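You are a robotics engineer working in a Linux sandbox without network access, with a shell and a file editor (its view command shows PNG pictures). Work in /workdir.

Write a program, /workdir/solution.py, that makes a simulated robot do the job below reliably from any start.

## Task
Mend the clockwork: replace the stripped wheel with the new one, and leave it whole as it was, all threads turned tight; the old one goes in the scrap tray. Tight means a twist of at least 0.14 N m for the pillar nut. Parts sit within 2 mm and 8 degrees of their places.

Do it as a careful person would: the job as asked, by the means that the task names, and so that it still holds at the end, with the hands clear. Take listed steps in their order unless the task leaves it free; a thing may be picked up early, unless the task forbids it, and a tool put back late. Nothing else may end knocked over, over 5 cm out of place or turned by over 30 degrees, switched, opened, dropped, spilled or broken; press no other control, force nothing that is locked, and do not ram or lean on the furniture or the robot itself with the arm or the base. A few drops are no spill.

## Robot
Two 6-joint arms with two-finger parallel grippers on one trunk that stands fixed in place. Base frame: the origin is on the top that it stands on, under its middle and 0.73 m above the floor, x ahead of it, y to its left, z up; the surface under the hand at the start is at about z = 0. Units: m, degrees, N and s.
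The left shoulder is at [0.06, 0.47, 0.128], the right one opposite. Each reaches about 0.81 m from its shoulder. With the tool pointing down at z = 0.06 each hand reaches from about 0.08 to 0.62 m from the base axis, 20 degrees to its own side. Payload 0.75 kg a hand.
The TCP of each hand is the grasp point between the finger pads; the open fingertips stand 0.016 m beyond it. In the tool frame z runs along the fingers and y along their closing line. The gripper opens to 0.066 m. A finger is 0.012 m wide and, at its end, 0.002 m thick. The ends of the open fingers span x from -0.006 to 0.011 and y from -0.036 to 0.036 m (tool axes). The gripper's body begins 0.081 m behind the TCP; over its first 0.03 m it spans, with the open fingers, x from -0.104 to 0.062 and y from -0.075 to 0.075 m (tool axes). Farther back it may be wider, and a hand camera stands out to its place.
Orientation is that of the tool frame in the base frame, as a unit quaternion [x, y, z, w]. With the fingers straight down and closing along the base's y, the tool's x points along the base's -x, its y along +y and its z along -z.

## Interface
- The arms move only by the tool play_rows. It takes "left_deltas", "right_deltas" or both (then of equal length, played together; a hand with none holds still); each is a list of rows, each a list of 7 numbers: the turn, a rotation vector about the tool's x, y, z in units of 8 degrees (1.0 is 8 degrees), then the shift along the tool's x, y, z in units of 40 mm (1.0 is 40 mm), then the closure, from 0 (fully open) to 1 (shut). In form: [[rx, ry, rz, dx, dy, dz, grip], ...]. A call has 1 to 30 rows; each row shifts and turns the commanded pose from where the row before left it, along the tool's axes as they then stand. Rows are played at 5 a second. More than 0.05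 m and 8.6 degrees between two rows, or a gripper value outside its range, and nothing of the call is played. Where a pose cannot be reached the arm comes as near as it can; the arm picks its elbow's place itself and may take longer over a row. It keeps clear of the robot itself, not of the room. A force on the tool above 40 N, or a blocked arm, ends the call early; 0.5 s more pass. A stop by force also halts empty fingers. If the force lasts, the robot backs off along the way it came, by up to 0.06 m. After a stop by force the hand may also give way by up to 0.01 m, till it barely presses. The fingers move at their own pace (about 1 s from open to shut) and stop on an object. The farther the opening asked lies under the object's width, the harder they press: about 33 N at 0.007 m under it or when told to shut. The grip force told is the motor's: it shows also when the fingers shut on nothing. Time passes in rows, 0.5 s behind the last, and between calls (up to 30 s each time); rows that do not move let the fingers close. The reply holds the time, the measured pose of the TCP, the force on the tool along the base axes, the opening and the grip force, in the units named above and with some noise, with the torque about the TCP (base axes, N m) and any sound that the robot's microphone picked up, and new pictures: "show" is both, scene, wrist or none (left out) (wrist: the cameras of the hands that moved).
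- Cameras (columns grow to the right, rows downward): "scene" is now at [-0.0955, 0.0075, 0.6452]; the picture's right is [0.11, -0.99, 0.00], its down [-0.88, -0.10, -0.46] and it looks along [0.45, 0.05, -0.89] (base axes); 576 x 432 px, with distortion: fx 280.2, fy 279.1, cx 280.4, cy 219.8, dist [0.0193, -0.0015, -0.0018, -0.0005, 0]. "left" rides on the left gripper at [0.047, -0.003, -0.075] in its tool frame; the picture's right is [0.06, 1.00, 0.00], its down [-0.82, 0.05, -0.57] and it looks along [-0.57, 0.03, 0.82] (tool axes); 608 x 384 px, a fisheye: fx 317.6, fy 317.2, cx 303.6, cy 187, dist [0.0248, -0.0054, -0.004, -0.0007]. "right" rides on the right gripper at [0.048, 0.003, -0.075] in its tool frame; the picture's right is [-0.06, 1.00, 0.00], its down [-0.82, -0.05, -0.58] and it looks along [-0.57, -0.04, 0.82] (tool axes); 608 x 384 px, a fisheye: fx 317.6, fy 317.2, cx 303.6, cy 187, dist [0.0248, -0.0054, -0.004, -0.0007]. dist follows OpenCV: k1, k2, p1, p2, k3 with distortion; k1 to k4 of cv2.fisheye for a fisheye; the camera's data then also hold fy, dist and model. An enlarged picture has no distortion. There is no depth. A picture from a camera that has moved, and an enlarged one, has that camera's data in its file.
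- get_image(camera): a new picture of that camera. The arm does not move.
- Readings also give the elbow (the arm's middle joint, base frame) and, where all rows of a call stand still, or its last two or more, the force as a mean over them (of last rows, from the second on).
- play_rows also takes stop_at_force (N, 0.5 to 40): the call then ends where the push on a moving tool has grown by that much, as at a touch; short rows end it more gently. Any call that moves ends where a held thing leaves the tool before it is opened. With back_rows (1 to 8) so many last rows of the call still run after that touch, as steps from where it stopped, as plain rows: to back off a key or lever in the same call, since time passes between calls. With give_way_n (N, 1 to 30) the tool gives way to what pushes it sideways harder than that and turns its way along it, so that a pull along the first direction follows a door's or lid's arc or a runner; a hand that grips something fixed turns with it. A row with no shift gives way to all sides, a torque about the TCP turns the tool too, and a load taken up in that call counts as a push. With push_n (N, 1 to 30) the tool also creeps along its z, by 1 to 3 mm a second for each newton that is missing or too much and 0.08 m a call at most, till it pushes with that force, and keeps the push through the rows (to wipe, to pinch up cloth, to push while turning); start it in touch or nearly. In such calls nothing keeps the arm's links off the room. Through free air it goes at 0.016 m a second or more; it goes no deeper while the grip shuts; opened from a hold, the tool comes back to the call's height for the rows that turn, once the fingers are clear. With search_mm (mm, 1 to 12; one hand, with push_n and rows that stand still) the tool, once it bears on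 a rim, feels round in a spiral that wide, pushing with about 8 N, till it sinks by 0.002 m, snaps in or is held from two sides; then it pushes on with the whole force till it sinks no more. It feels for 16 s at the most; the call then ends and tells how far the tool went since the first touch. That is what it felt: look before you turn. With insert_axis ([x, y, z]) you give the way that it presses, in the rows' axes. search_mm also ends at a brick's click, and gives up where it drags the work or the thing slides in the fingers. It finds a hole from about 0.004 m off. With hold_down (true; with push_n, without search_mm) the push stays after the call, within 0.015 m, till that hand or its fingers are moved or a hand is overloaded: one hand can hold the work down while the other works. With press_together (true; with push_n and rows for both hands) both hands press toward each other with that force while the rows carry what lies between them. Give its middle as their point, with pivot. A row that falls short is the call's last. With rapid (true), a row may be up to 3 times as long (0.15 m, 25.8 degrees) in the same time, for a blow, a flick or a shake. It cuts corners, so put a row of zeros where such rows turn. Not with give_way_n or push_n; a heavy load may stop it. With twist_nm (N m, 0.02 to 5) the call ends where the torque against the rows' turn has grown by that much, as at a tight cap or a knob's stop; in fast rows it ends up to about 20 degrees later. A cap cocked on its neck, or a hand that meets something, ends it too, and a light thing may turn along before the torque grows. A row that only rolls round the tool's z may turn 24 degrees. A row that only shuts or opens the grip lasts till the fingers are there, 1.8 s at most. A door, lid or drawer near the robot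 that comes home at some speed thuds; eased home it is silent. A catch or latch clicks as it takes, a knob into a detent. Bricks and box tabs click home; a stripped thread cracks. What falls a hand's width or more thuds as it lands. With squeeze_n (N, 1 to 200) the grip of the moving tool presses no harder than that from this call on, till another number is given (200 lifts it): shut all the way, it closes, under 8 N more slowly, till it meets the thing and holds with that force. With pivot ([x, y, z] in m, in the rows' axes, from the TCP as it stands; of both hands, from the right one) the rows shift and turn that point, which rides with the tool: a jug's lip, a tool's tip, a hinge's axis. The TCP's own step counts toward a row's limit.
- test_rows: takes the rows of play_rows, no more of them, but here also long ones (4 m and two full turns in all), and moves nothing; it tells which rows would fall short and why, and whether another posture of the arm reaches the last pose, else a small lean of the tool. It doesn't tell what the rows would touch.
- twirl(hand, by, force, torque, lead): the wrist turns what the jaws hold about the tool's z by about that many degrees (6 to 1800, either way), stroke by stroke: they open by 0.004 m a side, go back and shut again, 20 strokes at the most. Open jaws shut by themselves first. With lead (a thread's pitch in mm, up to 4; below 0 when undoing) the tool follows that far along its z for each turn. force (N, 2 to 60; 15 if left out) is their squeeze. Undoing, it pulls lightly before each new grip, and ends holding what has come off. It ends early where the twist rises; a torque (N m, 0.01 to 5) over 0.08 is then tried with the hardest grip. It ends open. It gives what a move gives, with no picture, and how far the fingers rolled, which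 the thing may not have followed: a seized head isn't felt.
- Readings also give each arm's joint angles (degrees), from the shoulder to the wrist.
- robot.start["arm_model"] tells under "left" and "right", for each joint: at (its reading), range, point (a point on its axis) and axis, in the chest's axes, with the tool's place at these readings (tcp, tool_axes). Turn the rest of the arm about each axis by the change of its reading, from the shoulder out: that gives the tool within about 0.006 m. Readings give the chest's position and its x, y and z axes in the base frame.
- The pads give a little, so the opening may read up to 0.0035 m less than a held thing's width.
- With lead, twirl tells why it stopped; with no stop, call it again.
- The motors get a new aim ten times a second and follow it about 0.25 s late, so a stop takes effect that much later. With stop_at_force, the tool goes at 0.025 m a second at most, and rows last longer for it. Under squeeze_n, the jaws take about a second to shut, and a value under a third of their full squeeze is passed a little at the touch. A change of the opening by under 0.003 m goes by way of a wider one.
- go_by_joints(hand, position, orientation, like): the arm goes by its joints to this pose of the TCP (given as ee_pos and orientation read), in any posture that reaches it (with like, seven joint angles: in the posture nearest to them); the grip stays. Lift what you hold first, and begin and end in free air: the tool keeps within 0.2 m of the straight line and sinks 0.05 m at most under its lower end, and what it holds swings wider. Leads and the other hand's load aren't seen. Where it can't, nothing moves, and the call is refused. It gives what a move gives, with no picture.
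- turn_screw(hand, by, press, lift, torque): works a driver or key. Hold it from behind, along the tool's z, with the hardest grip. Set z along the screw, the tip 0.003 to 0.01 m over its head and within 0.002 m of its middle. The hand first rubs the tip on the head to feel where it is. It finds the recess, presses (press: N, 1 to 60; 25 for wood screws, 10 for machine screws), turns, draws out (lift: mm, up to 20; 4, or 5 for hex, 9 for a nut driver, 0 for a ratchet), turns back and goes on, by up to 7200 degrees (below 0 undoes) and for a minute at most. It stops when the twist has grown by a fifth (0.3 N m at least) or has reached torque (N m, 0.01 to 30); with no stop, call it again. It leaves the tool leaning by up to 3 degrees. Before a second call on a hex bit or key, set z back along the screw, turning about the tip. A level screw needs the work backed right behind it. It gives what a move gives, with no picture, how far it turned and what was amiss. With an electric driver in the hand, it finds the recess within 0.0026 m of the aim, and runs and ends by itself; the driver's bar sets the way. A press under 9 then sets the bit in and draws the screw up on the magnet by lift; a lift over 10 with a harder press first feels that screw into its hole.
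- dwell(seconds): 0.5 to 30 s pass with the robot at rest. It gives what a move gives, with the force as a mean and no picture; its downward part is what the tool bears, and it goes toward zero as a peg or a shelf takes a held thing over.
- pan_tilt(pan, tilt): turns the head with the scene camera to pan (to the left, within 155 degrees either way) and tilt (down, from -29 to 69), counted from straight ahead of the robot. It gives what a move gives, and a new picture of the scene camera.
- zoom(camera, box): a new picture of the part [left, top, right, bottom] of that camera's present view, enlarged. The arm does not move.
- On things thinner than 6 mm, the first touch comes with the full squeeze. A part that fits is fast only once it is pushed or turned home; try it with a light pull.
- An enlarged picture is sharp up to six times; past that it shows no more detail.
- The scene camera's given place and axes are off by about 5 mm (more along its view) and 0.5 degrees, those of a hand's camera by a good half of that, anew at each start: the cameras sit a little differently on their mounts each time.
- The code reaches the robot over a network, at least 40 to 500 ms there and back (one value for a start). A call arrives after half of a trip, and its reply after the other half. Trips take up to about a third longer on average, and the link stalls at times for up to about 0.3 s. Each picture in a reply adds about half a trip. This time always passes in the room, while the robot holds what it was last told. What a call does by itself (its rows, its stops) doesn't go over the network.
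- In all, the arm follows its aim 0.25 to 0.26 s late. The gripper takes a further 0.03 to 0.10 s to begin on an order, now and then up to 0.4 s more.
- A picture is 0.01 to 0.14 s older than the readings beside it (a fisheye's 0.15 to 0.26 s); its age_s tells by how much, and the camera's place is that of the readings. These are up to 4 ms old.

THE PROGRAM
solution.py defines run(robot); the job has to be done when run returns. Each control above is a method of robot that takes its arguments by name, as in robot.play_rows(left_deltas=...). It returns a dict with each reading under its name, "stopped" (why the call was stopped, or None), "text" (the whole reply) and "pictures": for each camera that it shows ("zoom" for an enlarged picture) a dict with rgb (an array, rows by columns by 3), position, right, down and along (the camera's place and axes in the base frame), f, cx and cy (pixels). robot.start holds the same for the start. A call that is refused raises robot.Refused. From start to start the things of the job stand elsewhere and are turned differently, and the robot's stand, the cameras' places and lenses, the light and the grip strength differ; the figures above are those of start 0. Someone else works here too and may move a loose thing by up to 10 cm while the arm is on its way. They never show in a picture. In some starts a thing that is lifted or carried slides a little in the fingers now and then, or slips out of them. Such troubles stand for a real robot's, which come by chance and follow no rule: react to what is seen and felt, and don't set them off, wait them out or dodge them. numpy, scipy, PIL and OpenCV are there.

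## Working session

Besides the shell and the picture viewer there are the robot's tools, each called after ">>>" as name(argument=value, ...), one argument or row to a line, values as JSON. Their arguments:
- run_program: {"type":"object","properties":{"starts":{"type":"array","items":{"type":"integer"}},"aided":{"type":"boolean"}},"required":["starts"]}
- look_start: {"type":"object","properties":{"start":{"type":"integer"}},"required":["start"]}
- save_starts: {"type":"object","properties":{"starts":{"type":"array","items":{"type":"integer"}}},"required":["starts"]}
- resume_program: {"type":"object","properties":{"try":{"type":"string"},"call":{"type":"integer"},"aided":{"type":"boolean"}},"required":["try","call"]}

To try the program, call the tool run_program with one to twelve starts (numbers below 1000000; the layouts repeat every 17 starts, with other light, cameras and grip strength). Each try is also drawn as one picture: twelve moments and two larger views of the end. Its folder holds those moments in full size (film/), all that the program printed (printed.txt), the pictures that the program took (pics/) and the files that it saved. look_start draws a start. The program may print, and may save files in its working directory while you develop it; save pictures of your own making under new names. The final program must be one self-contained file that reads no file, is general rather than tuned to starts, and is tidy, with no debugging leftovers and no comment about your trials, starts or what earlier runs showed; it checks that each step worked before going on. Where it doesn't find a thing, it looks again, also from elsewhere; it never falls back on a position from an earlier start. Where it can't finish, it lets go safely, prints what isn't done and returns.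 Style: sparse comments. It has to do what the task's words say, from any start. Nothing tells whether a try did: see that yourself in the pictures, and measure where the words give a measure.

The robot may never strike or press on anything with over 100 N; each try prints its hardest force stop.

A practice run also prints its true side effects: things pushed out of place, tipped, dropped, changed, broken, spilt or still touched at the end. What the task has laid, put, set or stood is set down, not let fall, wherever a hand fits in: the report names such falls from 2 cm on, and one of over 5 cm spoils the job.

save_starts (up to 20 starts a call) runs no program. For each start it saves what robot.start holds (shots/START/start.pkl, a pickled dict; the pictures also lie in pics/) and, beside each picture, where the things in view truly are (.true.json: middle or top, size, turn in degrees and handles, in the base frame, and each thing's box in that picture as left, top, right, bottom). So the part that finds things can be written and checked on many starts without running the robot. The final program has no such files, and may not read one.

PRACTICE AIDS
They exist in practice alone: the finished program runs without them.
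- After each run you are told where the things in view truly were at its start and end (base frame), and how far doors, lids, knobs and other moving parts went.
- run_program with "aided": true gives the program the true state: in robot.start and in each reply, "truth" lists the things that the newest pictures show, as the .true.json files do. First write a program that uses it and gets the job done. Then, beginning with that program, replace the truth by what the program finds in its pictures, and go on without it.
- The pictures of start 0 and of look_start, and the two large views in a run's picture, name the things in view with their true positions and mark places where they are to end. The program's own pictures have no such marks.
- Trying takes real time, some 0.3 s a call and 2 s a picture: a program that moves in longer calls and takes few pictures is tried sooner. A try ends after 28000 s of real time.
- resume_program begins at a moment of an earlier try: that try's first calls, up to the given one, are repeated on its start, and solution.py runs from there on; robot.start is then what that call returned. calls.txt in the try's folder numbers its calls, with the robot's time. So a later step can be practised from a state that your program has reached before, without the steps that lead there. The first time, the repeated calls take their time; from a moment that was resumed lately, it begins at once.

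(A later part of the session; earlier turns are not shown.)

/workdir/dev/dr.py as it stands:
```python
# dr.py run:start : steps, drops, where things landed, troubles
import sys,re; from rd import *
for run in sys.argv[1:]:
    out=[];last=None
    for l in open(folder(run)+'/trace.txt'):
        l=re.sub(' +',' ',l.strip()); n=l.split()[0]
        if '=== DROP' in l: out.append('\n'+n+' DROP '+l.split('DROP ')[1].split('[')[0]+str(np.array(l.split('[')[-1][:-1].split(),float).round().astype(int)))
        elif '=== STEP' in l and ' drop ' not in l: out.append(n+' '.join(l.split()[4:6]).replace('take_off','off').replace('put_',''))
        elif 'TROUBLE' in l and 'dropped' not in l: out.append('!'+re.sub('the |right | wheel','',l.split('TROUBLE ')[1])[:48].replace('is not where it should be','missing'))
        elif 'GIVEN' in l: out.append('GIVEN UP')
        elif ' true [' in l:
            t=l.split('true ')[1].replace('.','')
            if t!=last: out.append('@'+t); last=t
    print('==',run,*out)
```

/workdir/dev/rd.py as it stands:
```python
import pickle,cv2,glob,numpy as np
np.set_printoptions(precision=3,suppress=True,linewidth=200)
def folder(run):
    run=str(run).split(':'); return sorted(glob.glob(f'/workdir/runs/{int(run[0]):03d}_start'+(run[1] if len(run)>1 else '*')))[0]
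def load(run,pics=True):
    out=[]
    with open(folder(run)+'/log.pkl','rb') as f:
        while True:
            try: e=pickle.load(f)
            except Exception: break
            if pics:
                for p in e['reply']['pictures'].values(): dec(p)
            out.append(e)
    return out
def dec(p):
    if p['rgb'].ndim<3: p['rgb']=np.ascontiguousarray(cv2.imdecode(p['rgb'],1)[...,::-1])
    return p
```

```bash
cd /workdir; cat src/b_model.py src/c_arm.py src/d_bench.py
```

```text
# ---------------------------------------------------------------- what the things look like

# The frame's origin is on the table under the middle of its plate, with y toward the barrel.
PLATE_TOP, BUSH_TOP, BRIDGE_LOW, BRIDGE_TOP, THREAD_TOP, STUD_TOP = 19.2, 29.1, 55.4, 58.4, 63.3, 69.2
PITCH = 0.8
PILLARS = [(-26.15, -1.8), (8.0, -76.15)]
BUSHES = [(0.0, 0.2), (9.4, -20.9), (0.7, -39.0), (2.95, -58.05)]
BARREL_BRIDGE = [(-37.3, 42.1), (-36.8, 33.3), (10.0, 19.9), (14.7, 24.5), (7.9, 46.4), (32.6, 73.1),
                 (24.3, 82.2), (-13.8, 56.2)]
FRAME = [Slab(box(38, 87), 16, 19, WARM, 2.0),
         Slab(box(43.9, 108.8), 0, 5.2, DARK, 4.0),
         Slab(BARREL_BRIDGE, 37.7, 40.7, ANY, 2.5),
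         Rod(9.95, 40.7, 43.1, COOL, 2.0, (-3.1, 52.3)),
         *[circle(3.55, 41.75, at, COOL, 1.2) for at in [(-32.15, 37.35), (27.15, 76.3)]],
         *[circle(3.5, 5.8, (0, y), LIGHT, 1.2) for y in (-101.2, 101.2)],
         *[Slab(box(9, 10, (x, y)), 5, 18.9, pace=0) for x in (-35, 35) for y in (-83, 83)],
         *[shape for at in BUSHES for shape in (Rod(4, 19, BUSH_TOP, ANY, 1.2, at),
                                                circle(2.55, BUSH_TOP, at, ANY))],
         *[shape for at in PILLARS for shape in (Rod(4.5, 19, BRIDGE_LOW, ANY, 1.5, at, foot=True),
                                                 Rod(2.5, BRIDGE_LOW, 67, ANY, 1.0, at, rim=False),
                                                 Rod(2.5, 67, STUD_TOP, ANY, 0.6, at, top=1.6))]]

NUT_HEIGHT = 8.8
NUT = [Rod(10.15, 0.4, NUT_HEIGHT - 0.4, ANY, 1.5, foot=True),
       *[shape for z in (0, NUT_HEIGHT) for shape in (circle(9.3, z, look=ANY, pace=1.0), circle(2.9, z, pace=0.4))]]

BRIDGE_OUTLINE = [(7.0, 6.25), (-33.0, 6.4), (-33.0, -9.6), (-8.2, -9.8), (-8.0, -42.1), (-0.8, -83.7),
                  (15.3, -83.8), (12.1, -59.9), (17.05, -20.7)]
BRIDGE = [Slab(BRIDGE_OUTLINE, 0, 3, ANY, 1.5), *[circle(1.97, 3, at, ANY) for at in BUSHES],
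          *[circle(2.9, 3, at, ANY) for at in PILLARS]]


def arbor(low):
    """The shaft above a wheel, and both pivots. The origin is at the tip of the lower pivot."""
    return [Rod(0.35, 0, 1.9, ANY, 0.5, top=1.5, rim=False), Rod(1.5, 1.9, 10, ANY, 1.5, rim=False),
            Rod(2.5, low, 35.8, ANY, 1.2, rim=False), circle(2.5, 35.8, look=ANY, pace=0.4),
            Rod(1.5, 35.8, 39.4, ANY, 0.7, rim=False), Rod(1.5, 39.4, 41.3, ANY, 0.5, top=0.35)]


def wheel(top, inner, outer, spokes):
    windows = []
    for spoke in np.radians(np.arange(spokes) * 360 / spokes - 90):
        arcs = []
        for radius, way in ((inner, -1), (5.0, 1)):
            half = np.arcsin(1.2 / radius)
            angles = spoke + np.linspace(half, 2 * np.pi / spokes - half, 12)[::way]
            arcs.append(np.c_[np.cos(angles), np.sin(angles)] * radius)
        windows.append(np.concatenate(arcs))
    return [*[Slab(window, top - 2, top, hides=False) for window in windows],
            Disc(outer, top - 2, top, windows), Rod(4, top, top + 2, ANY, 1.2), Rod(4.2, top - 5, top - 2, pace=0),
            Rod(2.5, 10, top - 5, ANY, 1.2, rim=False), *arbor(top + 2)]


THIRD_WHEEL = wheel(15.3, 15.4, 18.5, 4)
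FOURTH_WHEEL = wheel(18.3, 12.4, 15.5, 3)
ESCAPE_TEETH = [carry(turn(Z, tooth + a), r * X)[:2] for tooth in range(0, 360, 18)
                for r, a in ((11.2, 0.5), (13.4, 2))]
ESCAPE_WHEEL = [*wheel(21.3, 9.2, 11.2, 5), Slab(ESCAPE_TEETH, 19.3, 21.3, hides=False)]
ANCHOR = [Slab([(11.75, 12.55), (-14.0, 10.2), (-15.0, 5.65), (-3.0, -4.1), (2.9, -4.1), (13.7, 7.95)],
               22.4, 24.4, COOL, 1.0),
          Rod(2.5, 10, 22.4, ANY, 1.5, rim=False, foot=True), *arbor(24.4)]

BLOCK_TOP, HOLE_DEPTH = 18.0, 10.0
BLOCK_HOLES = [(x, y) for x in (-24, 24) for y in (-48, 0, 48)]
BLOCK = [Slab(box(46, 72), 0, BLOCK_TOP, WARM, 2.0, foot=False),
         *[circle(2, BLOCK_TOP, at, pace=0.5) for at in BLOCK_HOLES]]

TRAY_FLOOR = 4.0
TRAY = [Slab(box(39.7, 49.7), 1, 21, WARM, 2.0)]


# ---------------------------------------------------------------- arms

class Trouble(Exception):
    """A step did not work out."""


class NoWay(Trouble):
    """A hand, or what it holds, cannot get to its goal."""


class Missing(Trouble):
    def __init__(self, thing):
        super().__init__(f"the {thing.name} is not where it should be")
        self.thing = thing


FULL_GAP = 66.0
PINCH = np.array([3.6, 0.0, 16.0])  # midway between the ends of the fingers, in the tool's axes
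FRICTION = np.array([0.25, 0.55, 0.3, 0.1, 0.1, 0.3])  # how far each joint trails its aim
MOST_SAG = np.array([1.2, 3, 3, 1.3, 1.6, 1.3])
FINGER = np.array([[(-1.3, 0, 16), (9, 0, 16), (9, 1.5, 16), (-1.3, 1, 16)],
                   [(-12.5, 0, -50), (19, 13, -25), (19, 35, -40), (0, 40, -50)]])  # its end and its root
WRIST, ARM_LENGTH = -200 * Z, 596.0
HAND_VIEW = [180, 0, 430, 250]
WIDE_VIEW = [120, 0, 490, 370]


def hand_down(x, y, z, yaw=90.0, lean=0.0):
    """Fingers down, the camera looking toward yaw; lean tips the wrist back toward the camera."""
    return shift(x, y, z) @ turn(Z, yaw) @ turn(Y, 180 - lean)


def pinch_at(point, yaw=90.0, lean=0.0):
    return hand_down(*point, yaw, lean) @ shift(*-PINCH)


class FingerOutline:
    solid = False

    def __init__(self, gap):
        rows = []
        for side in (1, -1):
            for a, b, outward, count in [((9.0, 0, 15.85), (-1.3, 0, 16), Z, 20),
                                         ((-1.3, 0, 16), (-12.5, 0, -50), -X, 45),
                                         ((9.0, 0.3, 16), (17.4, 10.2, -19), X + Y, 20)]:
                a, b = ((np.array(p) + Y * gap / 2) * (1, side, 1) for p in (a, b))
                points = a + np.linspace(0.1, 0.9, count)[:, None] * (b - a)
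                rows.append(edge_rows(points, unit(b - a), outward * (1, side, 1), DARK))
        self.rows = np.concatenate(rows)

    def edges(self, eye):
        return self.rows


class Arm:
    """One arm. Its read pose is corrected from pictures, and its aim allows for joint friction."""

    JOINTS = (0, 1, 3, 4, 5, 6)

    def __init__(self, robot, side):
        self.robot, self.side = robot, side
        self.links = robot.start["arm_model"][side]
        self.chest = np.array(robot.start["chest position"]) * 1000
        self.shoulder = self.chest + np.array(self.links["point"][1]) * 1000
        self.usual_yaw = 90 if side == "right" else -90
        self.posture = list(robot.start[side + "_joint angles"])
        self.note(robot.start)
        self.aim = self.read
        self.grip = 0.0
        self.mount = np.eye(4)
        self.sag = np.zeros(6)
        # Offsets of the six joints, then x, y and yaw of the table as the scene camera sees it.
        self.errors = np.zeros(9)
        self.doubt = np.diag([1.5, 0.7, 0.7, 2.5, 2.5, 2.5, 6, 6, 0.6]) ** 2
        self.rest_error = np.zeros(6)
        self.fixed = False
        self.part = None
        self.bumps = []  # where the wrist was when a move was blocked

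    def note(self, reply):
        self.read = shift(*np.array(reply[self.side + "_ee_pos"]) * 1000)
        self.read[:3, :3] = Rotation.from_quat(reply[self.side + "_orientation"]).as_matrix()
        self.gap = reply[self.side + "_finger_gap"] * 1000
        self.angles = np.array(reply[self.side + "_joint angles"])[list(self.JOINTS)]
        self.push, self.twist = reply[self.side + "_ft_force"][2], reply[self.side + "_wrist_torque"][2]
        self.jacobian = self.jacobian_at(self.angles)
        return reply

    def jacobian_at(self, angles):
        T, axes, points = np.eye(4), [], []
        for joint, angle in zip(self.JOINTS, angles):
            axis, point = unit(np.array(self.links["axis"][joint])), np.array(self.links["point"][joint]) * 1000
            axes.append(T[:3, :3] @ axis)
            points.append(carry(T, point))
            T = T @ shift(*point) @ turn(axis, angle - self.links["at"][joint]) @ shift(*-point)
        tcp = carry(T, np.array(self.links["tcp"]) * 1000)
        return np.c_[np.radians(np.cross(axes, tcp - points)), axes].T

    # Where the hand truly is

    def error_effects(self):
        yaw = np.r_[np.radians(np.cross(Z, self.read[:3, 3])), Z]
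        return np.c_[self.jacobian, np.eye(6)[:, :2], yaw]

    @property
    def pose(self):
        return moved(self.read, self.error_effects() @ self.errors + self.rest_error)

    def correct(self, pose):
        """Take in a hand pose that was measured from a picture."""
        A, seen = self.error_effects(), step_between(self.read, pose)
        doubt = self.doubt + np.diag([0.03] * 6 + [0] * 3) ** 2
        gain = doubt @ A.T @ inv(A @ doubt @ A.T + np.diag(np.repeat([1.0, 0.3], 3)) ** 2)
        self.errors = self.errors + gain @ (seen - A @ self.errors)
        self.doubt = doubt - gain @ A @ doubt
        self.rest_error = seen - A @ self.errors
        self.fixed = True

    def look(self, view=HAND_VIEW):
        trace_note(self)
        picture = Picture(self.robot.zoom(camera=self.side, box=view)["pictures"]["zoom"])
        for side in (1, -1):
            picture.cover(carry(inv(self.mount), (FINGER.reshape(-1, 3) + Y * self.gap / 2) * (1, side, 1)))
        picture.camera = self.pose @ self.mount
        return picture

    def find_mount(self):
        """Find where the camera sits on the hand from the outline of the open fingers."""
        picture = Picture(self.robot.zoom(camera=self.side, box=WIDE_VIEW)["pictures"]["zoom"])
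        given = inv(picture.read) @ self.read
        fingers = [FingerOutline(self.gap)]
        fit = picture.find(fingers, [shift(z=z) @ given for z in range(-9, 10, 3)], (5, 0.4), 36, keep=5)
        fit = picture.fit(fingers, fit.pose, (5, 0.4), 4, expected=given)
        self.mount = inv(fit.pose)
        return fit.score > 0.55

    # Moving

    def rows_to(self, aims, far, wide):
        rows, last = [], self.aim
        for aim in aims:
            step = step_between(last, aim)
            count = max(1, int(np.ceil(max(norm(step[:3]) / far, norm(step[3:]) / wide))))
            for _ in range(count):
                R = last[:3, :3]
                row = np.r_[R.T @ step[3:] / count / 8, R.T @ step[:3] / count / 40, self.grip]
                rows.append(row.round(7).tolist())
                last = moved(last, step / count)
        return rows

    def play(self, aims, **options):
        rows = self.rows_to(aims, *((100, 25.5) if options.get("rapid") else (38, 7.8)))
        for first in range(0, len(rows), 30):
            reply = self.note(self.robot.play_rows(**{self.side + "_deltas": rows[first:first + 30]}, **options))
            if reply["stopped"] or "out of reach" in reply["text"]:
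                self.aim = self.read
                if not reply["stopped"]:
                    raise NoWay(f"the {self.side} arm is at the end of its reach")
                if not self.is_empty:
                    self.bumps.append(carry(self.pose, WRIST))
                raise Trouble(reply["stopped"])
        self.aim = aims[-1]

    def open_to(self, gap, squeeze=200):
        self.grip = float(np.clip(1 - gap / FULL_GAP, 0, 1))
        self.play([self.aim], squeeze_n=squeeze)

    @property
    def is_empty(self):
        return self.gap < 1.2

    @property
    def behind(self):
        """How far each joint is behind its aim, apart from its sag."""
        return np.linalg.solve(self.jacobian, step_between(self.read, self.aim)) - self.sag

    def learn_sag(self, way, rate):
        expected = np.where(way != 0, way * FRICTION, np.clip(self.behind, -FRICTION, FRICTION))
        self.sag = np.clip(self.sag + rate * np.clip(self.behind - expected, -0.8, 0.8), -MOST_SAG, MOST_SAG)

    def nudge(self, turns, pace=4.0, free=True):
        """A short move. Each joint's aim first takes up its friction, so that all start together."""
        way = np.sign(turns) * (np.abs(turns) > 0.02)
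        start, step = moved(self.read, self.jacobian @ (self.sag + way * FRICTION)), self.jacobian @ turns
        count = int(np.ceil(max(norm(step[:3]), 3 * norm(step[3:]), 0.1) / pace))
        self.play([moved(start, step * min(k / count, 1)) for k in range(1, count + 2)])
        if free:
            self.learn_sag(way, 0.3)
        return way

    def relax(self):
        self.nudge(np.zeros(6), free=False)

    def plan(self, goal, point, height, tilt):
        """Joint turns toward a goal, exact sideways at a point of the tool. The big joints move
        in jerks, so they are left alone while height and tilt are within their allowances."""
        lever = np.eye(6)
        lever[:3, 3:] = np.radians(np.cross(np.eye(3), self.pose[:3, :3] @ point)).T
        weigh = lever / np.array([0.1, 0.1, height, tilt, tilt, 0.3])[:, None]
        J, error = weigh @ self.jacobian, weigh @ step_between(self.pose, goal)
        plans = []
        for big in ([], [0], [1], [2], [0, 1], [0, 2], [1, 2], [0, 1, 2]):
            turns = np.zeros(6)
            turns[big + [3, 4, 5]] = np.linalg.lstsq(J[:, big + [3, 4, 5]], error, rcond=None)[0]
            plans.append((norm(J @ turns - error) ** 2 + len(big), turns))
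        return min(plans, key=lambda p: p[0])[1]

    def miss(self, goal, point=PINCH):
        return np.r_[carry(goal, point) - carry(self.pose, point), step_between(self.pose, goal)[3:]]

    def settle(self, goal, points=(PINCH,), side=0.8, height=0.8, tilt=0.8, tries=10):
        """Nudge until the given points of the tool are on their marks, coming down in stages."""
        middle, sag, least_drop = np.mean(points, 0), self.sag, np.inf
        for attempt in range(tries + 1):
            miss = self.miss(goal, middle)
            aside, drop = max(norm(self.miss(goal, point)[:2]) for point in points), -miss[2]
            trace("   settle", miss, aside, self.sag, self.push)
            if (np.abs([aside, drop, norm(miss[3:5]), miss[5]]) < (side, 1.3 * height, 1.7 * tilt, 1.2)).all():
                return
            least_drop = min(least_drop, drop)
            spare = max(0, least_drop) if aside > 3.5 else max(0, 0.3 * (drop - 4), drop - 16)
            if attempt < tries:
                self.nudge(self.plan(shift(z=spare) @ goal, middle, height, tilt))
            if self.push > 11:
                break
        if self.push > 11 or aside > side + 3 or abs(drop) > height + 5:
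            self.sag = sag
            raise Trouble(f"something is in the way of the {self.side} hand")

    def aim_for(self, goal):
        return moved(goal, step_between(self.pose, self.read) + self.jacobian @ self.sag)

    def drawn_in(self, goal):
        """The goal, moved toward the shoulder if it lies beyond the arm's length."""
        out = carry(self.aim_for(goal), WRIST) - self.shoulder
        beyond = norm(out[:2]) - np.sqrt(max(ARM_LENGTH ** 2 - out[2] ** 2, 0))
        return shift(*-unit(out[:2]) * np.clip(beyond, 0, 30)) @ goal

    def bearing(self, T):
        return heading(T[:3, 3] - self.shoulder)

    def stretch(self, T):
        return norm(T[:2, 3] - self.shoulder[:2])

    def strain(self, T):
        """How awkward a pose is for pointing back at the shoulder, or for lying where a move was blocked."""
        backward = -T[:2, 2] @ unit(T[:2, 3] - self.shoulder[:2])
        return 15 * max(0, backward - 0.25) + sum(10 * (norm((carry(T, WRIST) - at)[:2]) < 70) for at in self.bumps)

    def yaw_of(self, T):
        """A hand pose's yaw, counted the way round that the wrist can go."""
        return self.bearing(T) + wrap(heading(T[:3, 1]) - 90 - self.bearing(T))

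    def path(self, start, goals, pace=30.0):
        """Poses along straight lines through the goals, easing in and out of each."""
        poses = []
        for last, goal in zip([start, *goals], goals):
            spin = np.r_[0, 0, 0, Z * (self.yaw_of(goal) - self.yaw_of(last))]
            step = step_between(moved(last, spin), goal)
            count = int(np.ceil(1.57 * max(norm(step[:3]) / pace, norm(step[3:] + spin[3:]) * 2 / pace))) + 1
            shares = (1 - np.cos(np.linspace(0, np.pi, count + 1)[1:])) / 2
            poses += [moved(moved(last, spin * s), step * s) for s in shares]
        return poses

    def can_reach(self, *goals):
        aims = self.path(self.aim, [self.aim_for(goal) for goal in goals], 150)
        reply = self.robot.test_rows(**{self.side + "_deltas": self.rows_to(aims, 1000, 180)[:30]})
        return "fall short" not in reply["text"]

    def glide(self, *goals):
        """A long move through free air."""
        aims = [self.aim, *map(self.aim_for, goals)]
        self.play(self.path(aims[0], aims[1:]) + aims[-1:], rapid=True)
        last = [step for step in map(step_between, aims, aims[1:]) if norm(step) > 5][-1:]
        turns = np.linalg.solve(self.jacobian, sum(last, np.zeros(6)))
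        trace("   glide", self.pose[:3, 3], self.yaw_of(self.pose), self.behind + self.sag, np.sign(turns))
        self.learn_sag(np.sign(turns) * (np.abs(turns) > 1.5), 0.6)

    def go_by_joints(self, goal):
        try:
            reply = self.note(self.robot.go_by_joints(
                hand=self.side, position=(goal[:3, 3] / 1000).tolist(), like=self.posture,
                orientation=Rotation.from_matrix(goal[:3, :3]).as_quat().tolist()))
        except self.robot.Refused:
            return
        self.aim = self.read if reply["stopped"] else goal

    def turns_for(self, shift_by):
        return np.linalg.solve(self.jacobian, np.r_[shift_by, 0, 0, 0])

    def rise(self, height):
        goal = self.read[2, 3] + height
        self.nudge(self.turns_for(height * Z), pace=3.0, free=False)
        if self.read[2, 3] < goal - max(2, height / 4):
            self.nudge(self.turns_for((goal + 1 - self.read[2, 3]) * Z), pace=3.0, free=False)

    def lower(self, goal, point=PINCH, beyond=3.0):
        """Step down toward the goal until something bears the hand. Tells the height left over."""
        step, drag = 2.5, None
        for _ in range(24):
            before = self.miss(goal, point)
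            if before[2] > beyond:
                break
            way = self.nudge(self.turns_for(np.r_[0.6 * before[:2], -step]), pace=1.3, free=False)
            gained = self.miss(goal, point)[2] - before[2]
            drag = min(self.push, 6.0) if drag is None else drag
            trace("   lower", self.miss(goal, point), step, gained, self.push)
            if gained < 0.6 and (self.push > drag + 4 or step > 5):
                break
            if gained > 0.6 and self.push < drag + 1.5:
                self.learn_sag(way, 0.2)
            step = step + 1 if gained < 0.6 else 2.5
        return -self.miss(goal, point)[2]


# ---------------------------------------------------------------- the bench

CELL = 2.0
GRID = np.dstack(np.meshgrid(np.arange(-130, 500, CELL), np.arange(-480, 480, CELL), indexing="ij"))
POLE, POLE_RADIUS = np.array([-22.0, 0.0]), 20.0  # carries the robot's head
POLE_FOOT = np.hypot(np.maximum(GRID[..., 0], 0), GRID[..., 1]) < 54
LEAFLET_SLOPE, LEAFLET_TOP = 0.33, 265.0
HAND_OUTLINE = np.array([(x, y * side, z) for side in (1, -1) for z in (-81, -130) for x, y in
                         [(-104, 0), (-104, 22), (-80, 22), (-55, 22), (-20, 50), (-20, 75), (0, 75),
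                          (20, 75), (20, 50), (62, 14)]]
                        + [*lifted(ring(45, 8), -235), (62, 0, -66), (0, 36, 16), (0, -36, 16)])


def disc(radius):
    return cv2.getStructuringElement(cv2.MORPH_ELLIPSE, (2 * round(radius / CELL) + 1,) * 2)


def opened(mask, radius):
    return cv2.morphologyEx(mask.astype(np.uint8), cv2.MORPH_OPEN, disc(radius)) > 0


def patches(mask):
    count, labels = cv2.connectedComponents(mask.astype(np.uint8))
    return [labels == k for k in range(1, count)]


def distance_from(mask):
    return cv2.distanceTransform((~mask).astype(np.uint8), cv2.DIST_L2, 5) * CELL


def cell_of(points):
    index = np.round((np.asarray(points)[..., :2] - GRID[0, 0]) / CELL).astype(int)
    return tuple(np.clip(index, 0, np.array(GRID.shape[:2]) - 1).T)


class Bench:
    """The table as the head camera sees it, charted on a grid."""

    pose = np.eye(4)

    def __init__(self, robot):
        self.robot = robot
        self.trim = np.eye(4)
        self.whole = self.bare = self.warm = self.red = self.top = self.wall = None
        self.room = self.to_leaflet = self.at_first = self.changed = None

    def turn_head(self, pan, tilt):
        self.whole = Picture(self.robot.pan_tilt(pan=pan, tilt=tilt)["pictures"]["scene"])

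    def view(self, at, half_x, half_y):
        corners = carry(inv(self.whole.read), lifted(box(half_x, half_y, at), 20))
        pixels = np.clip(self.whole.project(corners), 0, self.whole.size).round().astype(int)
        reply = self.robot.zoom(camera="scene", box=[*pixels.min(0).tolist(), *pixels.max(0).tolist()])
        picture = Picture(reply["pictures"]["zoom"])
        picture.camera = picture.read @ self.trim
        return picture

    def chart(self):
        picture = self.view((160, -20), 290, 470)
        rgb = picture.colours(picture.project(carry(inv(picture.camera), np.dstack([GRID, 0 * GRID[..., 0]]))))
        self.at_first = rgb if self.at_first is None else self.at_first
        self.changed = opened(np.linalg.norm(np.log((rgb + 14) / (self.at_first + 14)), axis=2) > 0.15, 4)
        warm = tones(rgb)[1]
        self.warm = warm - np.percentile(warm[50:-70, 90:-90], 20)
        self.red = np.log((rgb[..., 0] + 14) * (rgb[..., 2] + 14) / (rgb[..., 1] + 14) ** 2) > 0.2
        self.bare = (self.warm < 0.11) & ~POLE_FOOT
        table = max(patches(opened(self.bare, 4)), key=np.sum)
        near, self.wall = np.percentile(GRID[table][:, 0], (0.3, 99.7))
        self.top = (GRID[..., 0] > near + 2) & (GRID[..., 0] < self.wall - 6)
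        self.room = distance_from(~(self.bare & self.top))
        behind = GRID[..., 0] > self.wall - 12
        large = cv2.morphologyEx((~self.bare & self.top).astype(np.uint8), cv2.MORPH_OPEN, np.ones((61, 61)))
        tall = [patch for patch in patches(large) if (patch & behind).any()]
        self.to_leaflet = distance_from(np.any(tall + [np.zeros_like(behind)], 0))

    def level(self, picture, pose):
        """Trim the camera's pose so that a thing seen in this pose stands flat on the table."""
        self.trim = inv(picture.read) @ upright(pose) @ inv(pose) @ picture.camera
        self.at_first = None
        self.chart()

    def oblongs(self, size, red=False):
        """Poses of the warm or red patches, those nearest to this size first."""
        found = []
        for patch in patches(opened((self.warm > 0.33) & (self.red == red) & self.top & (self.to_leaflet > 0), 3)):
            middle, sides, angle = cv2.minAreaRect(GRID[patch].astype(np.float32))
            pose = shift(*middle) @ turn(Z, wrap(angle + 90 * (sides[0] > sides[1]), 180))
            found.append((norm(np.sort(sides) - size), pose))
        return [pose for misfit, pose in sorted(found, key=lambda f: f[0]) if misfit < 70]

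    def small_things(self):
        """Where something smaller than a hand lies."""
        covered = cv2.morphologyEx((~self.bare).astype(np.uint8), cv2.MORPH_CLOSE, disc(4)) > 0
        return opened(covered & ~opened(covered, 26) & self.top & (self.to_leaflet > 10), 4)

    def seen_at(self, point, z):
        """The point at this height on the head camera's line of sight through another."""
        ray = point - self.whole.read[:3, 3]
        return point + ray * (z - point[2]) / ray[2]

    def view_of(self, patch):
        """A picture of a patch of the chart, with all else blanked out."""
        low, high = GRID[patch].min(0), GRID[patch].max(0)
        picture = self.view(self.seen_at(np.r_[(low + high) / 2, 0], 20)[:2], *np.maximum((high - low) / 2, (50, 70)))
        rays = picture.rays(np.dstack(np.indices(picture.covered.shape)[::-1])) @ picture.camera[:3, :3].T
        on_table = picture.camera[:3, 3] - rays * picture.camera[2, 3] / rays[:, 2:]
        picture.covered[:] = ~patch[cell_of(on_table)].reshape(picture.covered.shape)
        return picture

    def free_spots(self, radius, taken):
        room = self.room
        for at, size in taken:
            room = np.minimum(room, np.linalg.norm(GRID - at[:2], axis=2) - size)
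        return GRID[::5, ::5][room[::5, ::5] > radius]

    def is_bare(self, picture, at, radius):
        """Whether a hand camera shows nothing but table round this spot."""
        points = carry(inv(picture.camera), lifted(GRID[np.linalg.norm(GRID - at, axis=2) < radius], 0))
        if not picture.shows(points).any():
            return False
        warm = tones(picture.colours(picture.project(points[picture.shows(points)])[None]))[1]
        trace("bare", np.percentile(warm, (5, 30, 50, 80, 90, 95, 99)), warm.size)
        return np.mean(warm > np.percentile(warm, 30) + 0.5) < 0.05

    def is_filled(self, tray):
        """Whether something lies on the red floor of the tray."""
        floor = inside(carry(tray, lifted(box(26, 36), 0))[:, :2], GRID.reshape(-1, 2))
        trace("filled", np.mean(~self.red.ravel()[floor]), np.mean((self.changed | ~self.red).ravel()[floor]))
        return np.mean((self.changed | ~self.red).ravel()[floor]) > 0.012

    def relief(self, things, part):
        """How high the things stand over each cell. Unknown things away from the part count as low."""
        unknown = ~self.bare & (np.linalg.norm(GRID - part.at[:2], axis=2) > part.radius + 6)
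        relief = unknown * np.float32(8)
        tops = [carry(thing.pose, shape.corners()[1]) for thing in things for shape in thing.shapes if shape.solid]
        for top in sorted(tops, key=lambda top: top[:, 2].max()):
            cv2.fillPoly(relief, [np.int32(cell_of(top)[::-1]).T.copy()], top[:, 2].max())
        return relief

    def clearance(self, hand):
        """How far a hand in this pose stays from the wall, the leaflet, the pole and what lies low."""
        points = carry(hand, HAND_OUTLINE)
        leaflet = self.to_leaflet[cell_of(points - np.outer(points[:, 2], X * LEAFLET_SLOPE))]
        leaflet = np.maximum(leaflet, points[:, 2] - LEAFLET_TOP)
        pole = np.linalg.norm(points[:, :2] - POLE, axis=1) - POLE_RADIUS
        low = np.clip(self.room[cell_of(points)], points[:, 2] - STUD_TOP, points[:, 2] - 10)[:-2]
        return float(min(self.wall - points[:, 0].max(), leaflet.min(), pole.min(), low.min()))
```

```bash
cd /workdir; cat dev/mk.sh; ls dev; cat dev/e24.py; cat dev/e20.py; cat dev/ed.py
```

```text
#!/bin/bash
cd /workdir; cat src/[a-z]_*.py dev/harness.py dev/$1.py > solution.py; python3 -c "import ast;ast.parse(open('solution.py').read())"; date
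ba.py
base0.py
bl.py
bl2.py
crop.py
dr.py
e1.py
e10.py
e11.py
e12.py
e13.py
e2.py
e20.py
e21.py
e22.py
e23.py
e24.py
e3.py
e4.py
e5.py
e6.py
e7.py
e8.py
e9.py
ed.py
en.py
evs.py
final.py
fl.py
harness.py
hb.py
hv.py
lay.py
mk.sh
mkset.py
mv.py
ov.sh
p10.py
p7.py
p8.py
p9.py
rd.py
rec.py
replay.py
sheet.py
show.py
src_v1
st.py
st.sh
sw.py
t1.py
t10.py
t11.py
t12.py
t13.py
t14.py
t15.py
t16.py
t17.py
t18.py
t19.py
t2.py
t20.py
t21.py
t22.py
t23.py
t24.py
t25.py
t26.py
t27.py
t28.py
t29.py
t3.py
t30.py
t31.py
t32.py
t33.py
t34.py
t35.py
t36.py
t37.py
t38.py
t4.py
t5.py
t6.py
t7.py
t8.py
t9.py
tb.sh
tg.py
tm.py
tr.sh
tru.py
up.py
v6.pkl
v7.pkl
views.py
vis.py
_run=run
_D=dict(due=None,rows=0,rng=None,job=None,phase='start',armed=False,cyc=0)
_grasp=Job.grasp
def _g(s,arm,part):
    was=part.astray; _grasp(s,arm,part); _D.update(job=s,rows=0,due=None)
    if _D['armed'] and not was and (part is s.bridge)==(_D['phase']!='nut') and not isinstance(part,Arbor):
        _D['armed']=False; _D['due']=_D['rng'].uniform(1.8,10)**2
Job.grasp=_g
_play=Arm.play
def _p(s,aims,**o):
    if s.part and _D['due'] is not None and o.get('rapid'):
        part=s.part; j=_D['job']; home=carry(j.frame.pose@part.home,part.middle)
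        off=part.at-carry(s.aim@part.local,part.middle)
        far=lambda T:norm((carry(T@part.local,part.middle)+off-home)[:2])>_D['due']
        A=[s.aim]+list(aims); k=next((k for k in range(1,len(A)) if far(A[k])!=far(A[0])),len(A)-1)
        mids=[moved(A[k-1],step_between(A[k-1],A[k])*t) for t in np.linspace(.1,1,10)]
        _play(s,A[1:k]+[next((T for T in mids if far(T)!=far(A[0])),mids[-1])],**o)
        _D['due']=None
        trace('=== DROP',part.name,part.at,carry(inv(_D['job'].frame.pose),part.at))
        s.open_to(s.gap+9); s.open_to(0)
        raise Trouble('dropped')
    return _play(s,aims,**o)
Arm.play=_p
_pick=Job.pick
def _pk2(s,part,picture,near,reach,known):
    key={'near nut':'pillar nut','far nut':'pillar nut','bridge':'train bridge','anchor':'blue anchor'}.get(part.name,part.name)
    ts=[t for t in _REC[0].truth or [] if t['name']==key and 'centre' in t]
    if 'nut' in key:
        other=[n for n in s.nuts if n is not part][0]
        ts=[t for t in sorted(ts,key=lambda t:-norm(np.array(t['centre'])*1e3-other.at)) if norm(np.array(t['centre'])*1e3-other.at)>10]
    t=ts[0] if ts else None
    keep('hunt',part=part.name,near=np.array(near),reach=reach,camera=picture.camera,covered=np.packbits(picture.covered>0),known=[(x.name,x.pose) for x in s.others(part)],true=t,believed=None if part.local is None else part.pose)
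    if t: trace('   true',np.array(t['centre'])*1e3,t['tilt'])
    return _pick(s,part,picture,near,reach,known)
Job.pick=_pk2
def run(robot):
    _D['rng']=np.random.default_rng(int(abs(robot.start['left_ee_pos'][0])*1e5))
    _run(Rec(robot))
_ns=Job.next_step
class _Again(Exception): pass
def _next(s):
    if _REC[0].n>1150: return None
    ph=_D['phase']
    def go(p):
        trace('=== PHASE',p); _D.update(phase=p,armed=True); s.bridge_tried=False; raise _Again()
    if ph in('start','away'):
        st=_ns(s)
        if ph=='start' and st[1] is s.bridge: go('away')
        if st==(s.take_off,s.anchor) and not s.bridge.astray: go('back')
        return st
    old,stack=s.old,s.stack
    s.stack=[old]+stack[1:]; s.old=type('F',(),dict(on=s.tray))()
    try: st=_ns(s)
    finally: s.old,s.stack=old,stack
    if st[0]==s.put_back and isinstance(st[1],Nut):
        if ph=='back':
            _D['cyc']+=1
            go('nut')
        if not _D['armed']: go('away')
        return s.put_back,s.nuts[_D['rng'].integers(2)]
    return st
Job.next_step=_next
_work=Job.work
def _w(s):
    while True:
        try: return _work(s)
        except _Again:
            rec=Job.recover
            def once(s,t): Job.recover=rec
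            Job.recover=once
Job.work=_w
_ct=Job.check_train
def check_train(s,b):
    stack=s.stack; s.stack=[s.old]+stack[1:]
    try: _ct(s,b)
    finally: s.stack=stack
Job.check_train=check_train
_run=run
def run(robot):
    _run(Rec(robot))
def sub(path,old,new,count=1):
    p='/workdir/src/'+path; s=open(p).read()
    assert s.count(old)>=1,(path,old[:60])
    assert count!=1 or s.count(old)==1,('many',path,old[:60])
    open(p,'w').write(s.replace(old,new))
def between(path,start,end,new):
    p='/workdir/src/'+path; s=open(p).read(); a=s.index(start); b=s.index(end,a+1) if end else len(s)
    open(p,'w').write(s[:a]+new+s[b:])
```

```bash
cd /workdir/dev; cat tr.sh; python3 dr.py 29:75 | head -60; ls ../runs | tail; ls ../runs/029* | head -30
```

```text
#!/bin/bash
# tr.sh run start fromcall tocall [exclude]
f=$(ls -d /workdir/runs/$(printf %03d $1)_start$2)/trace.txt
awk -v a=$3 -v b=$4 '{n=substr($1,2)+0} n>=a && n<=b' $f | grep -v "stops so far\|TEXT test_rows .'every\|CHECKPOINT" | grep -v "${5:-settle\|glide\|lower\|closed}" | sed 's/  */ /g; s/\[ /[/g' | cut -c1-${W:-150}
== 29:75 @[ 167 -152 21] 0 [17]off far [97]away far [112]off near [193]away near [208]off bridge !arm is at end of its reach 
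[239] DROP bridge [ -22 -123  137] @[157 -60 13] 14 [249]take bridge [273]away bridge @[ 267 -162 2] 0 [291]back bridge 
[314] DROP bridge [ -5 -66  88] @[162 3 59] 30 [326]take bridge [350]away bridge @[ 307 -102 2] 0 [368]check_train bridge [380]off anchor [400]away anchor @[ 135 -101 6] 64 [552]take anchor !anchor missing @[ 135 -101 7] 90 [601]take anchor [629]away anchor @[ 302 -373 6] 64 [649]take anchor [672]away anchor !something is in way of hand [692]away anchor !something is in way of hand [712]away anchor !something is in way of hand [732]away anchor !something is in way of hand [752]away anchor !something is in way of hand [772]away anchor !something is in way of hand [792]away anchor !something is in way of hand [812]away anchor !something is in way of hand [832]away anchor !something is in way of hand [852]away anchor !something is in way of hand [872]away anchor !something is in way of hand [892]away anchor !something is in way of hand [912]away anchor !something is in way of hand [932]away anchor !something is in way of hand @[ 239 -157 6] 64
027_start66
027_start67
028_start68
028_start72
028_start75
028_start80
029_start73
029_start75
029_start78
029_start80
../runs/029_start73:
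calls.txt
cp_1013.pkl
cp_1031.pkl
cp_104.pkl
cp_1049.pkl
cp_1067.pkl
cp_16.pkl
cp_186.pkl
cp_203.pkl
cp_230.pkl
cp_242.pkl
cp_272.pkl
cp_303.pkl
cp_333.pkl
cp_362.pkl
cp_383.pkl
cp_404.pkl
cp_436.pkl
cp_448.pkl
cp_556.pkl
cp_584.pkl
cp_599.pkl
cp_611.pkl
cp_652.pkl
cp_696.pkl
cp_729.pkl
cp_750.pkl
cp_767.pkl
cp_794.pkl
```

```bash
cd /workdir/dev; cat bl2.py; cat tru.py; cat harness.py
```

```text
from rd import *
import sys,re
for a in sys.argv[1:]:
    run,k=a.rsplit(':',1); T=open(folder(run)+'/trace.txt').read()
    _,a,z=re.findall(r'\[(\d+)\] === STEP \d+ take_off bridge\n(?:(?!===).*\n)*?\[(\d+)\] closed bridge(?:.*\n)*?\[(\d+)\] ===',T)[int(k)]
    L={e['n']:e for e in load(run,False)}; print(run,k); p0=None
    for n in range(int(a)-2,int(z)+1):
        r=L[n]['reply']
        if L[n]['name']!='play_rows': continue
        t=[t for t in r.get('truth') or [] if t['name']=='train bridge' and 'centre' in t]
        p=np.array(r['right_ee_pos'])*1e3; p0=p if p0 is None else p0
        print('  ',n,(p-p0).round(1),r['right_ft_force'],t and (t[0]['centre'][2],t[0]['yaw'],t[0]['tilt']))
import sys
from rd import *
last=None
for e in load(sys.argv[1],False):
    if int(sys.argv[3])<=e['n']<=int(sys.argv[4]):
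        cur=[(np.round(np.array(t['centre'])*1e3).astype(int).tolist(),t['yaw'],t['tilt']) for t in e['reply'].get('truth') or [] if sys.argv[2] in t['name'] and 'centre' in t]
        if cur and cur!=last: print(e['n'],*cur,e['reply'].get('right_finger_gap'),end=' | '); last=cur
print()


import pickle as _pk, time as _tm, glob as _gl, os as _os
np.set_printoptions(precision=2, suppress=True, linewidth=200)
_REC=[None]
def trace(*a):
    with open('trace.txt','a') as f: print('[%d]'%(_REC[0].n if _REC[0] else 0),*[('%.2f'%x if isinstance(x,float) else x) for x in a],file=f)
class Rec:
    def __init__(s,robot,n=0):
        s._r=robot; s.start=robot.start; s.Refused=robot.Refused; s.n=n; s.f=open('log.pkl','wb'); s.note=None; s._put('start',{},robot.start); _REC[0]=s; s.truth=robot.start.get('truth')
    def _put(s,name,k,r):
        r=dict(r); r['pictures']={c:{**p,'rgb':cv2.imencode('.jpg',p['rgb'][...,::-1],[cv2.IMWRITE_JPEG_QUALITY,98,cv2.IMWRITE_JPEG_SAMPLING_FACTOR,cv2.IMWRITE_JPEG_SAMPLING_FACTOR_444])[1]} for c,p in (r.get('pictures') or {}).items()}
        _pk.dump(dict(n=s.n,name=name,args=k,reply=r,note=s.note,wall=_tm.time()),s.f); s.f.flush(); s.note=None
    def __reduce__(s): return (int,())
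    def __getattr__(s,name):
        fn=getattr(s._r,name)
        def call(**k):
            s.n+=1
            try: r=fn(**k)
            except s.Refused as e:
                trace('REFUSED',name,e); raise
            s._put(name,k,r)
            if r.get('truth'): s.truth=r['truth']
            odd=[l for l in r['text'].split('\n') if not l.startswith(('time','left_','right_','chest','head pan','right joints allow','left joints allow','stops so far')) and 'f, cx and cy' not in l]
            if odd or r['stopped']: trace('  TEXT',name,odd,r['stopped'])
            return r
        return call
def keep(tag,**k):
    with open('keep.pkl','ab') as f: _pk.dump(dict(n=_REC[0].n,tag=tag,**k),f)
def _enc(o,memo):
    if isinstance(o,Rec): return ('@rec',)
    if isinstance(o,np.ndarray) and o.size>1e5 and o.dtype!=bool: return ('@h',str(o.dtype),np.clip(o,-6e4,6e4).astype('float16'))
    for k,v in globals().items():
        if k.isupper() and v is o and isinstance(o,list): return ('@g',k)
    if isinstance(o,(list,tuple)): return ('@s',type(o).__name__,[_enc(x,memo) for x in o])
    if isinstance(o,dict): return ('@d',[(k,_enc(v,memo)) for k,v in o.items()])
    if type(o).__name__ in globals() and hasattr(o,'__dict__') and not isinstance(o,Rotation):
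        if id(o) in memo: return ('@r',memo[id(o)])
        memo[id(o)]=len(memo); return ('@o',type(o).__name__,memo[id(o)],_enc(o.__dict__,memo))
    return ('@v',o)
def _dec(e,memo):
    t=e[0]
    if t=='@rec': return _REC[0]
    if t=='@h': return e[2].astype(e[1])
    if t=='@g': return globals()[e[1]]
    if t=='@s': return (list if e[1]=='list' else tuple)(_dec(x,memo) for x in e[2])
    if t=='@d': return {k:_dec(v,memo) for k,v in e[1]}
    if t=='@r': return memo[e[1]]
    if t=='@o':
        o=object.__new__(globals()[e[1]]); memo[e[2]]=o; o.__dict__.update(_dec(e[3],memo)); return o
    return e[1]
def checkpoint(tag,state):
    _pk.dump(_enc(state,{}),open('cp_%d.pkl'%_REC[0].n,'wb')); trace('CHECKPOINT',tag)
def restore(robot,run,n):
    rec=Rec(robot,n)
    return rec,_dec(_pk.load(open(_gl.glob('/workdir/runs/%s/cp_%d.pkl'%(run if isinstance(run,str) else '%03d_*'%run,n))[0],'rb')),{})
def true_pose(name,k=0):
    t=[t for t in _REC[0].truth if t['name']==name and 'centre' in t][k]
    return shift(*np.array(t['centre'][:2])*1000)@turn(Z,t['yaw']+90)
def tr(*names):
    for t in _REC[0].truth or []:
        if any(n in t['name'] for n in names) and 'centre' in t: trace('   TRUE',t['name'],np.array(t['centre'])*1e3,np.array(t['foot_top_z'])*1e3,t['yaw'],t['tilt'])
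def trace_note(a):
    _REC[0].note=('look',a.pose,a.mount,a.gap,a.part.name if a.part else None,a.part.local if a.part else None)
_K=[0]
def trace_step(j,action,part):
    checkpoint('',j); trace('=== STEP',_K[0],action.__name__,part.name); _K[0]+=1
def revive(robot,run,n,first):
    """An old-style checkpoint, as a Job of today."""
    rec,o=restore(robot,run,n)
    rec.start=_pk.load(open('/workdir/runs/%s/log.pkl'%first,'rb'))['reply']
    j=Job(rec); j.bench.__dict__.update(o.bench.__dict__)
    m={id(o.bench):j.bench,id(o.right):j.right,id(o.left):j.left}
    new={t.name:t for t in [j.frame,j.block,j.tray,*j.parts]}; old=[o.frame,o.block,o.tray,*o.parts]
    for t in old: m[id(t)]=new[t.name]
    for t in old:
        q=new[t.name]; q.on,q.local,q.lost=m[id(t.on)],t.local,False; q.seated=t.on is o.frame
    for a in (o.right,o.left): m[id(a)].__dict__.update({**a.__dict__,'part':a.part and m[id(a.part)]})
    return rec,j
```

```bash
cd /workdir/dev; W=190 ./tr.sh 29 75 216 240 "settle\|glide\|closed"; python3 bl2.py 29:75:0 28:75:0; grep -h "slid" ../runs/029_start7[38]/trace.txt ../runs/029_start80/trace.txt | head -50
```

```text
[216] fix 0.68 [-0.06 -0.12 -0.28 -0.18 -0.08 -0.08]
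[221] fix 0.66 [0.05 -0.16 0.32 0.03 0.06 -0.04]
[224] held bridge 0.59 [0.01 -0.26 0.01 -0.18 -0.2 0.03] 0.60 [0.01 -0.26 -0.01 -0.38 -0.27 0.04] 24.40
[224] fix 0.67 [0.4 0.67 -0.51 -0.13 0.27 0.14]
[224] slid [4.2 4.08] 6.40 -0.34 0.67
[226] held bridge 0.53 [-0.03 -0.02 -0.29 -0.14 -0.76 0.04] 0.53 [-0.04 -0. -0.34 -0.3 -0.96 0.02] 24.40
[226] fix 0.67 [-0.02 -0.06 -0.05 0.06 0. 0.03]
[226] slid [6.08 5.37] 9.24 -1.10 0.65
[228] held bridge 0.41 [0.02 -0.01 -0.45 0.05 -1.85 -0.1 ] 0.52 [-0. 0.1 -1.34 -0.14 -3.56 -0.25] 24.40
[228] fix 0.66 [-0.06 0.23 0.15 -0.05 0.09 0.09]
[228] slid [14.88 9.99] 5.82 -4.65 0.49
[230] held bridge 0.41 [-0.11 0.08 -0.14 0.02 -1.52 -0.35] 0.52 [-0.03 0.19 -1.29 -0.07 -3.62 -0.51] 24.40
[230] fix 0.69 [0.01 -0.01 0.12 -0.05 -0.18 -0.1 ]
[230] slid [14.45 10.2 ] 7.20 -8.26 0.13
[232] held bridge 0.41 [-0.2 -0.11 -0.14 -0.01 -1.97 -0.07] 0.54 [0.09 0.16 -1.56 -0.04 -4.33 -0.37] 24.40
[232] fix 0.70 [-0.15 -0.09 0.02 -0.07 0.05 0.06]
[232] slid [16.11 10.83] 7.19 -12.59 0.02
[234] held bridge 0.42 [-0.3 0.11 -0.68 -0.03 -1.87 -0.37] 0.57 [0.28 0.11 -1.78 -0.04 -5.4 -0.3 ] 24.40
[234] fix 0.70 [0.14 0.05 0.07 0.04 -0.05 -0.08]
[234] slid [17.49 10.75] 6.79 -17.99 -0.22
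[236] held bridge 0.38 [-0.82 0.81 -0.45 0.04 -0.77 -2.78] 0.53 [-0.51 1.16 -0.89 0.18 -1.87 -3.28] 24.60
[236] fix 0.72 [-1.17 -2.51 -1.02 0.05 -0.08 0.08]
[236] slid [14. 11.3] 8.14 -19.79 0.53
[237] TEXT play_rows ['right hand out of reach, approached as far as the arm can: row 3 (row 3: the arm is stretched; short by 0.003 m and 1.0 degrees)'] None
[237] TROUBLE the right arm is at the end of its reach
[237] TRUE new wheel [167. -152. 21.] [0. 41.] -49.00 0
[237] TRUE fourth wheel [180. 44. 40.] [19. 61.] -90.00 0
[237] TRUE escape wheel [172. 26. 40.] [19. 61.] -90.00 0
[237] TRUE blue anchor [173. 11. 40.] [19. 61.] -89.00 1
[237] TRUE train bridge [161. 24. 69.] [66. 73.] -88.00 3
[237] TRUE pillar nut [265. -33. 5.] [0. 9.] -23.00 0
[237] TRUE pillar nut [224. -82. 5.] [0. 9.] -24.00 0
[237] TRUE stripped wheel [171. 65. 40.] [19. 61.] -90.00 0
[237] TRUE arbor block [31. -171. 9.] [0. 18.] -85.00 0
[237] TRUE scrap tray [76. 292. 11.] [0. 22.] -98.00 0
[239] === DROP bridge [154.19 -46.81 136.85] [-21.69 -122.62 136.85]
[240] TEXT play_rows ['heard: thud'] None
29:75 0
   220 [0. 0. 0.] [0.9, -0.4, 1.4] (0.057, -90.0, 1)
   222 [-0.6 -1.6 -2.5] [-1.4, -6.6, 1.8] (0.057, -90.0, 1)
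   223 [-1.5 -2.3  2.2] [-1.5, -3.9, -4.9] (0.062, -90.0, 2)
   225 [-1.6 -2.3  4. ] [0.1, -0.1, -6.4] (0.063, -90.0, 1)
   227 [-1.9 -2.7 11.5] [-0.1, -3.3, -4.5] (0.07, -90.0, 4)
   229 [-1.9 -2.2 11. ] [-2.0, -11.5, -3.4] (0.069, -90.0, 3)
   231 [-1.6 -1.7 12.1] [-2.3, -13.8, -3.1] (0.07, -90.0, 5)
   233 [-1.2 -1.5 12.8] [-2.7, -15.0, -3.4] (0.071, -90.0, 6)
   235 [-1.6  0.2 10.5] [-1.7, -10.4, -2.1] (0.069, -88.0, 3)
   237 [-1.5  1.1 10.7] [-1.3, -2.7, -0.8] (0.069, -88.0, 3)
   238 [-1.8 -2.5  8.1] [0.9, 1.9, -4.0] (0.075, -88.0, 6)
   239 [-14.9 -83.2  78.3] [3.0, 13.6, 1.1] (0.138, -91.0, 3)
28:75 0
   231 [0. 0. 0.] [-0.6, -5.0, -1.0] (0.057, -90.0, 1)
   233 [0.1 0.  0.2] [-0.4, -4.0, 1.0] (0.057, -90.0, 1)
   234 [ 0.  -0.3  5.1] [-0.2, -4.2, -5.2] (0.062, -90.0, 1)
   235 [0.2 0.3 6.4] [1.9, 5.0, -2.8] (0.064, -90.0, 1)
   237 [-0.2 -0.6  7.9] [0.3, -1.9, -5.4] (0.065, -90.0, 1)
[219] slid [2.02 2.77] 8.66 -0.15 0.46
[221] slid [6.62 7.05] 8.55 -0.12 0.38
[223] slid [12.41 12.52] 7.21 -0.22 0.38
[225] slid [15.48 16.27] 8.53 -0.13 0.34
[491] slid [ 5.81 12.89] 6.11 26.21 0.02
[493] slid [11.07 11.22] 5.00 26.24 0.38
[495] slid [14.   14.19] 6.68 26.20 0.28
[497] slid [18.86 19.32] 6.41 26.24 0.14
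[520] slid [ 5.05 12.39] 6.09 32.16 0.05
[522] slid [10.94 11.59] 5.00 32.28 0.12
[524] slid [15.69 15.16] 5.13 32.29 0.14
[526] slid [18.71 19.12] 6.15 32.25 -0.09
[572] slid [3.75 5.15] 7.00 0.89 0.55
[574] slid [7.9  8.18] 7.63 1.11 0.18
[576] slid [13.18 13.65] 6.85 1.12 0.08
[578] slid [14.79 15.11] 9.95 1.05 -0.18
[580] slid [20.81 21.67] 7.83 1.10 0.38
[783] slid [2.66 3.01] 8.06 -0.32 -0.18
[785] slid [6.59 7.09] 8.63 -0.38 -0.25
[787] slid [10.45 10.63] 9.42 -0.61 -0.28
[789] slid [15.44 16.07] 8.99 -0.59 -0.41
[253] slid [4.35 5.1 ] 6.67 0.13 0.50
[255] slid [5.86 6.4 ] 9.95 0.19 0.18
[257] slid [ 9.67 10.41] 10.00 0.20 0.52
[259] slid [15.09 15.94] 9.02 0.23 0.47
[261] slid [19.08 20.32] 9.30 0.26 0.39
[218] slid [5.24 5.85] 5.86 0.27 0.05
[220] slid [5.21 6.12] 10.00 0.32 0.04
[222] slid [10.09 10.83] 9.62 0.36 -0.01
[224] slid [14.46 15.38] 9.61 0.48 0.08
[226] slid [19.7 20.9] 8.73 0.43 -0.06
[504] slid [18.2 20. ] 5.20 1.06 -0.29
[649] slid [7.89 0.02] 9.69 -6.74 -0.11
[651] slid [6.6  6.97] 7.92 -6.70 -0.06
[653] slid [10.94 11.84] 8.25 -6.47 0.10
[655] slid [11.92 13.25] 10.00 -6.21 0.27
[657] slid [14.54 15.08] 10.00 -6.26 -0.00
[659] slid [22.43 22.87] 6.62 -6.10 0.04
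```

```bash
cd /workdir/dev; cat bl.py; python3 bl.py "2[6-9]" 2>&1 | tail -30
```

```text
from rd import *
import sys,re,os
for d in sorted(glob.glob('/workdir/runs/0'+sys.argv[1]+'_*')):
    b=os.path.basename(d); run='%d:%s'%(int(b[:3]),b[9:])
    if not os.path.exists(d+'/trace.txt'): continue
    T=open(d+'/trace.txt').read()
    spans=re.findall(r'\[(\d+)\] === STEP \d+ take_off bridge\n(?:(?!===).*\n)*?\[(\d+)\] closed bridge(?:.*\n)*?\[(\d+)\] ===',T)
    if not spans: continue
    L={e['n']:e for e in load(run,False)}; out=[]
    for _,a,z in spans:
        ts=[t for n in range(int(a),int(z)+1) for t in L[n]['reply'].get('truth') or [] if t['name']=='train bridge' and 'centre' in t]
        if ts: out.append('%d'%max(t['tilt'] for t in ts)); y=ts[0]['centre'][1]
    print(run,'y=%d'%(y*1e3+39),*out,end=' | ')
26:55 y=-85 2 | 26:56 y=-34 2 | 26:57 y=15 2 | 26:64 y=66 2 | 27:58 y=65 2 | 27:59 y=15 4 | 27:60 y=-35 3 | 27:61 y=15 3 | 27:63 y=65 2 | 27:65 y=-85 1 | 27:66 y=-35 2 | 27:67 y=-35 3 | 28:68 y=-35 2 3 2 2 2 2 3 3 2 1 1 3 | 28:72 y=-85 1 2 2 2 7 12 2 2 | 28:75 y=65 1 10 2 2 27 | 28:80 y=65 2 2 | 29:73 y=-35 3 6 3 | 29:75 y=65 6 | 29:78 y=14 3 | 29:80 y=66 2 13 | 
```

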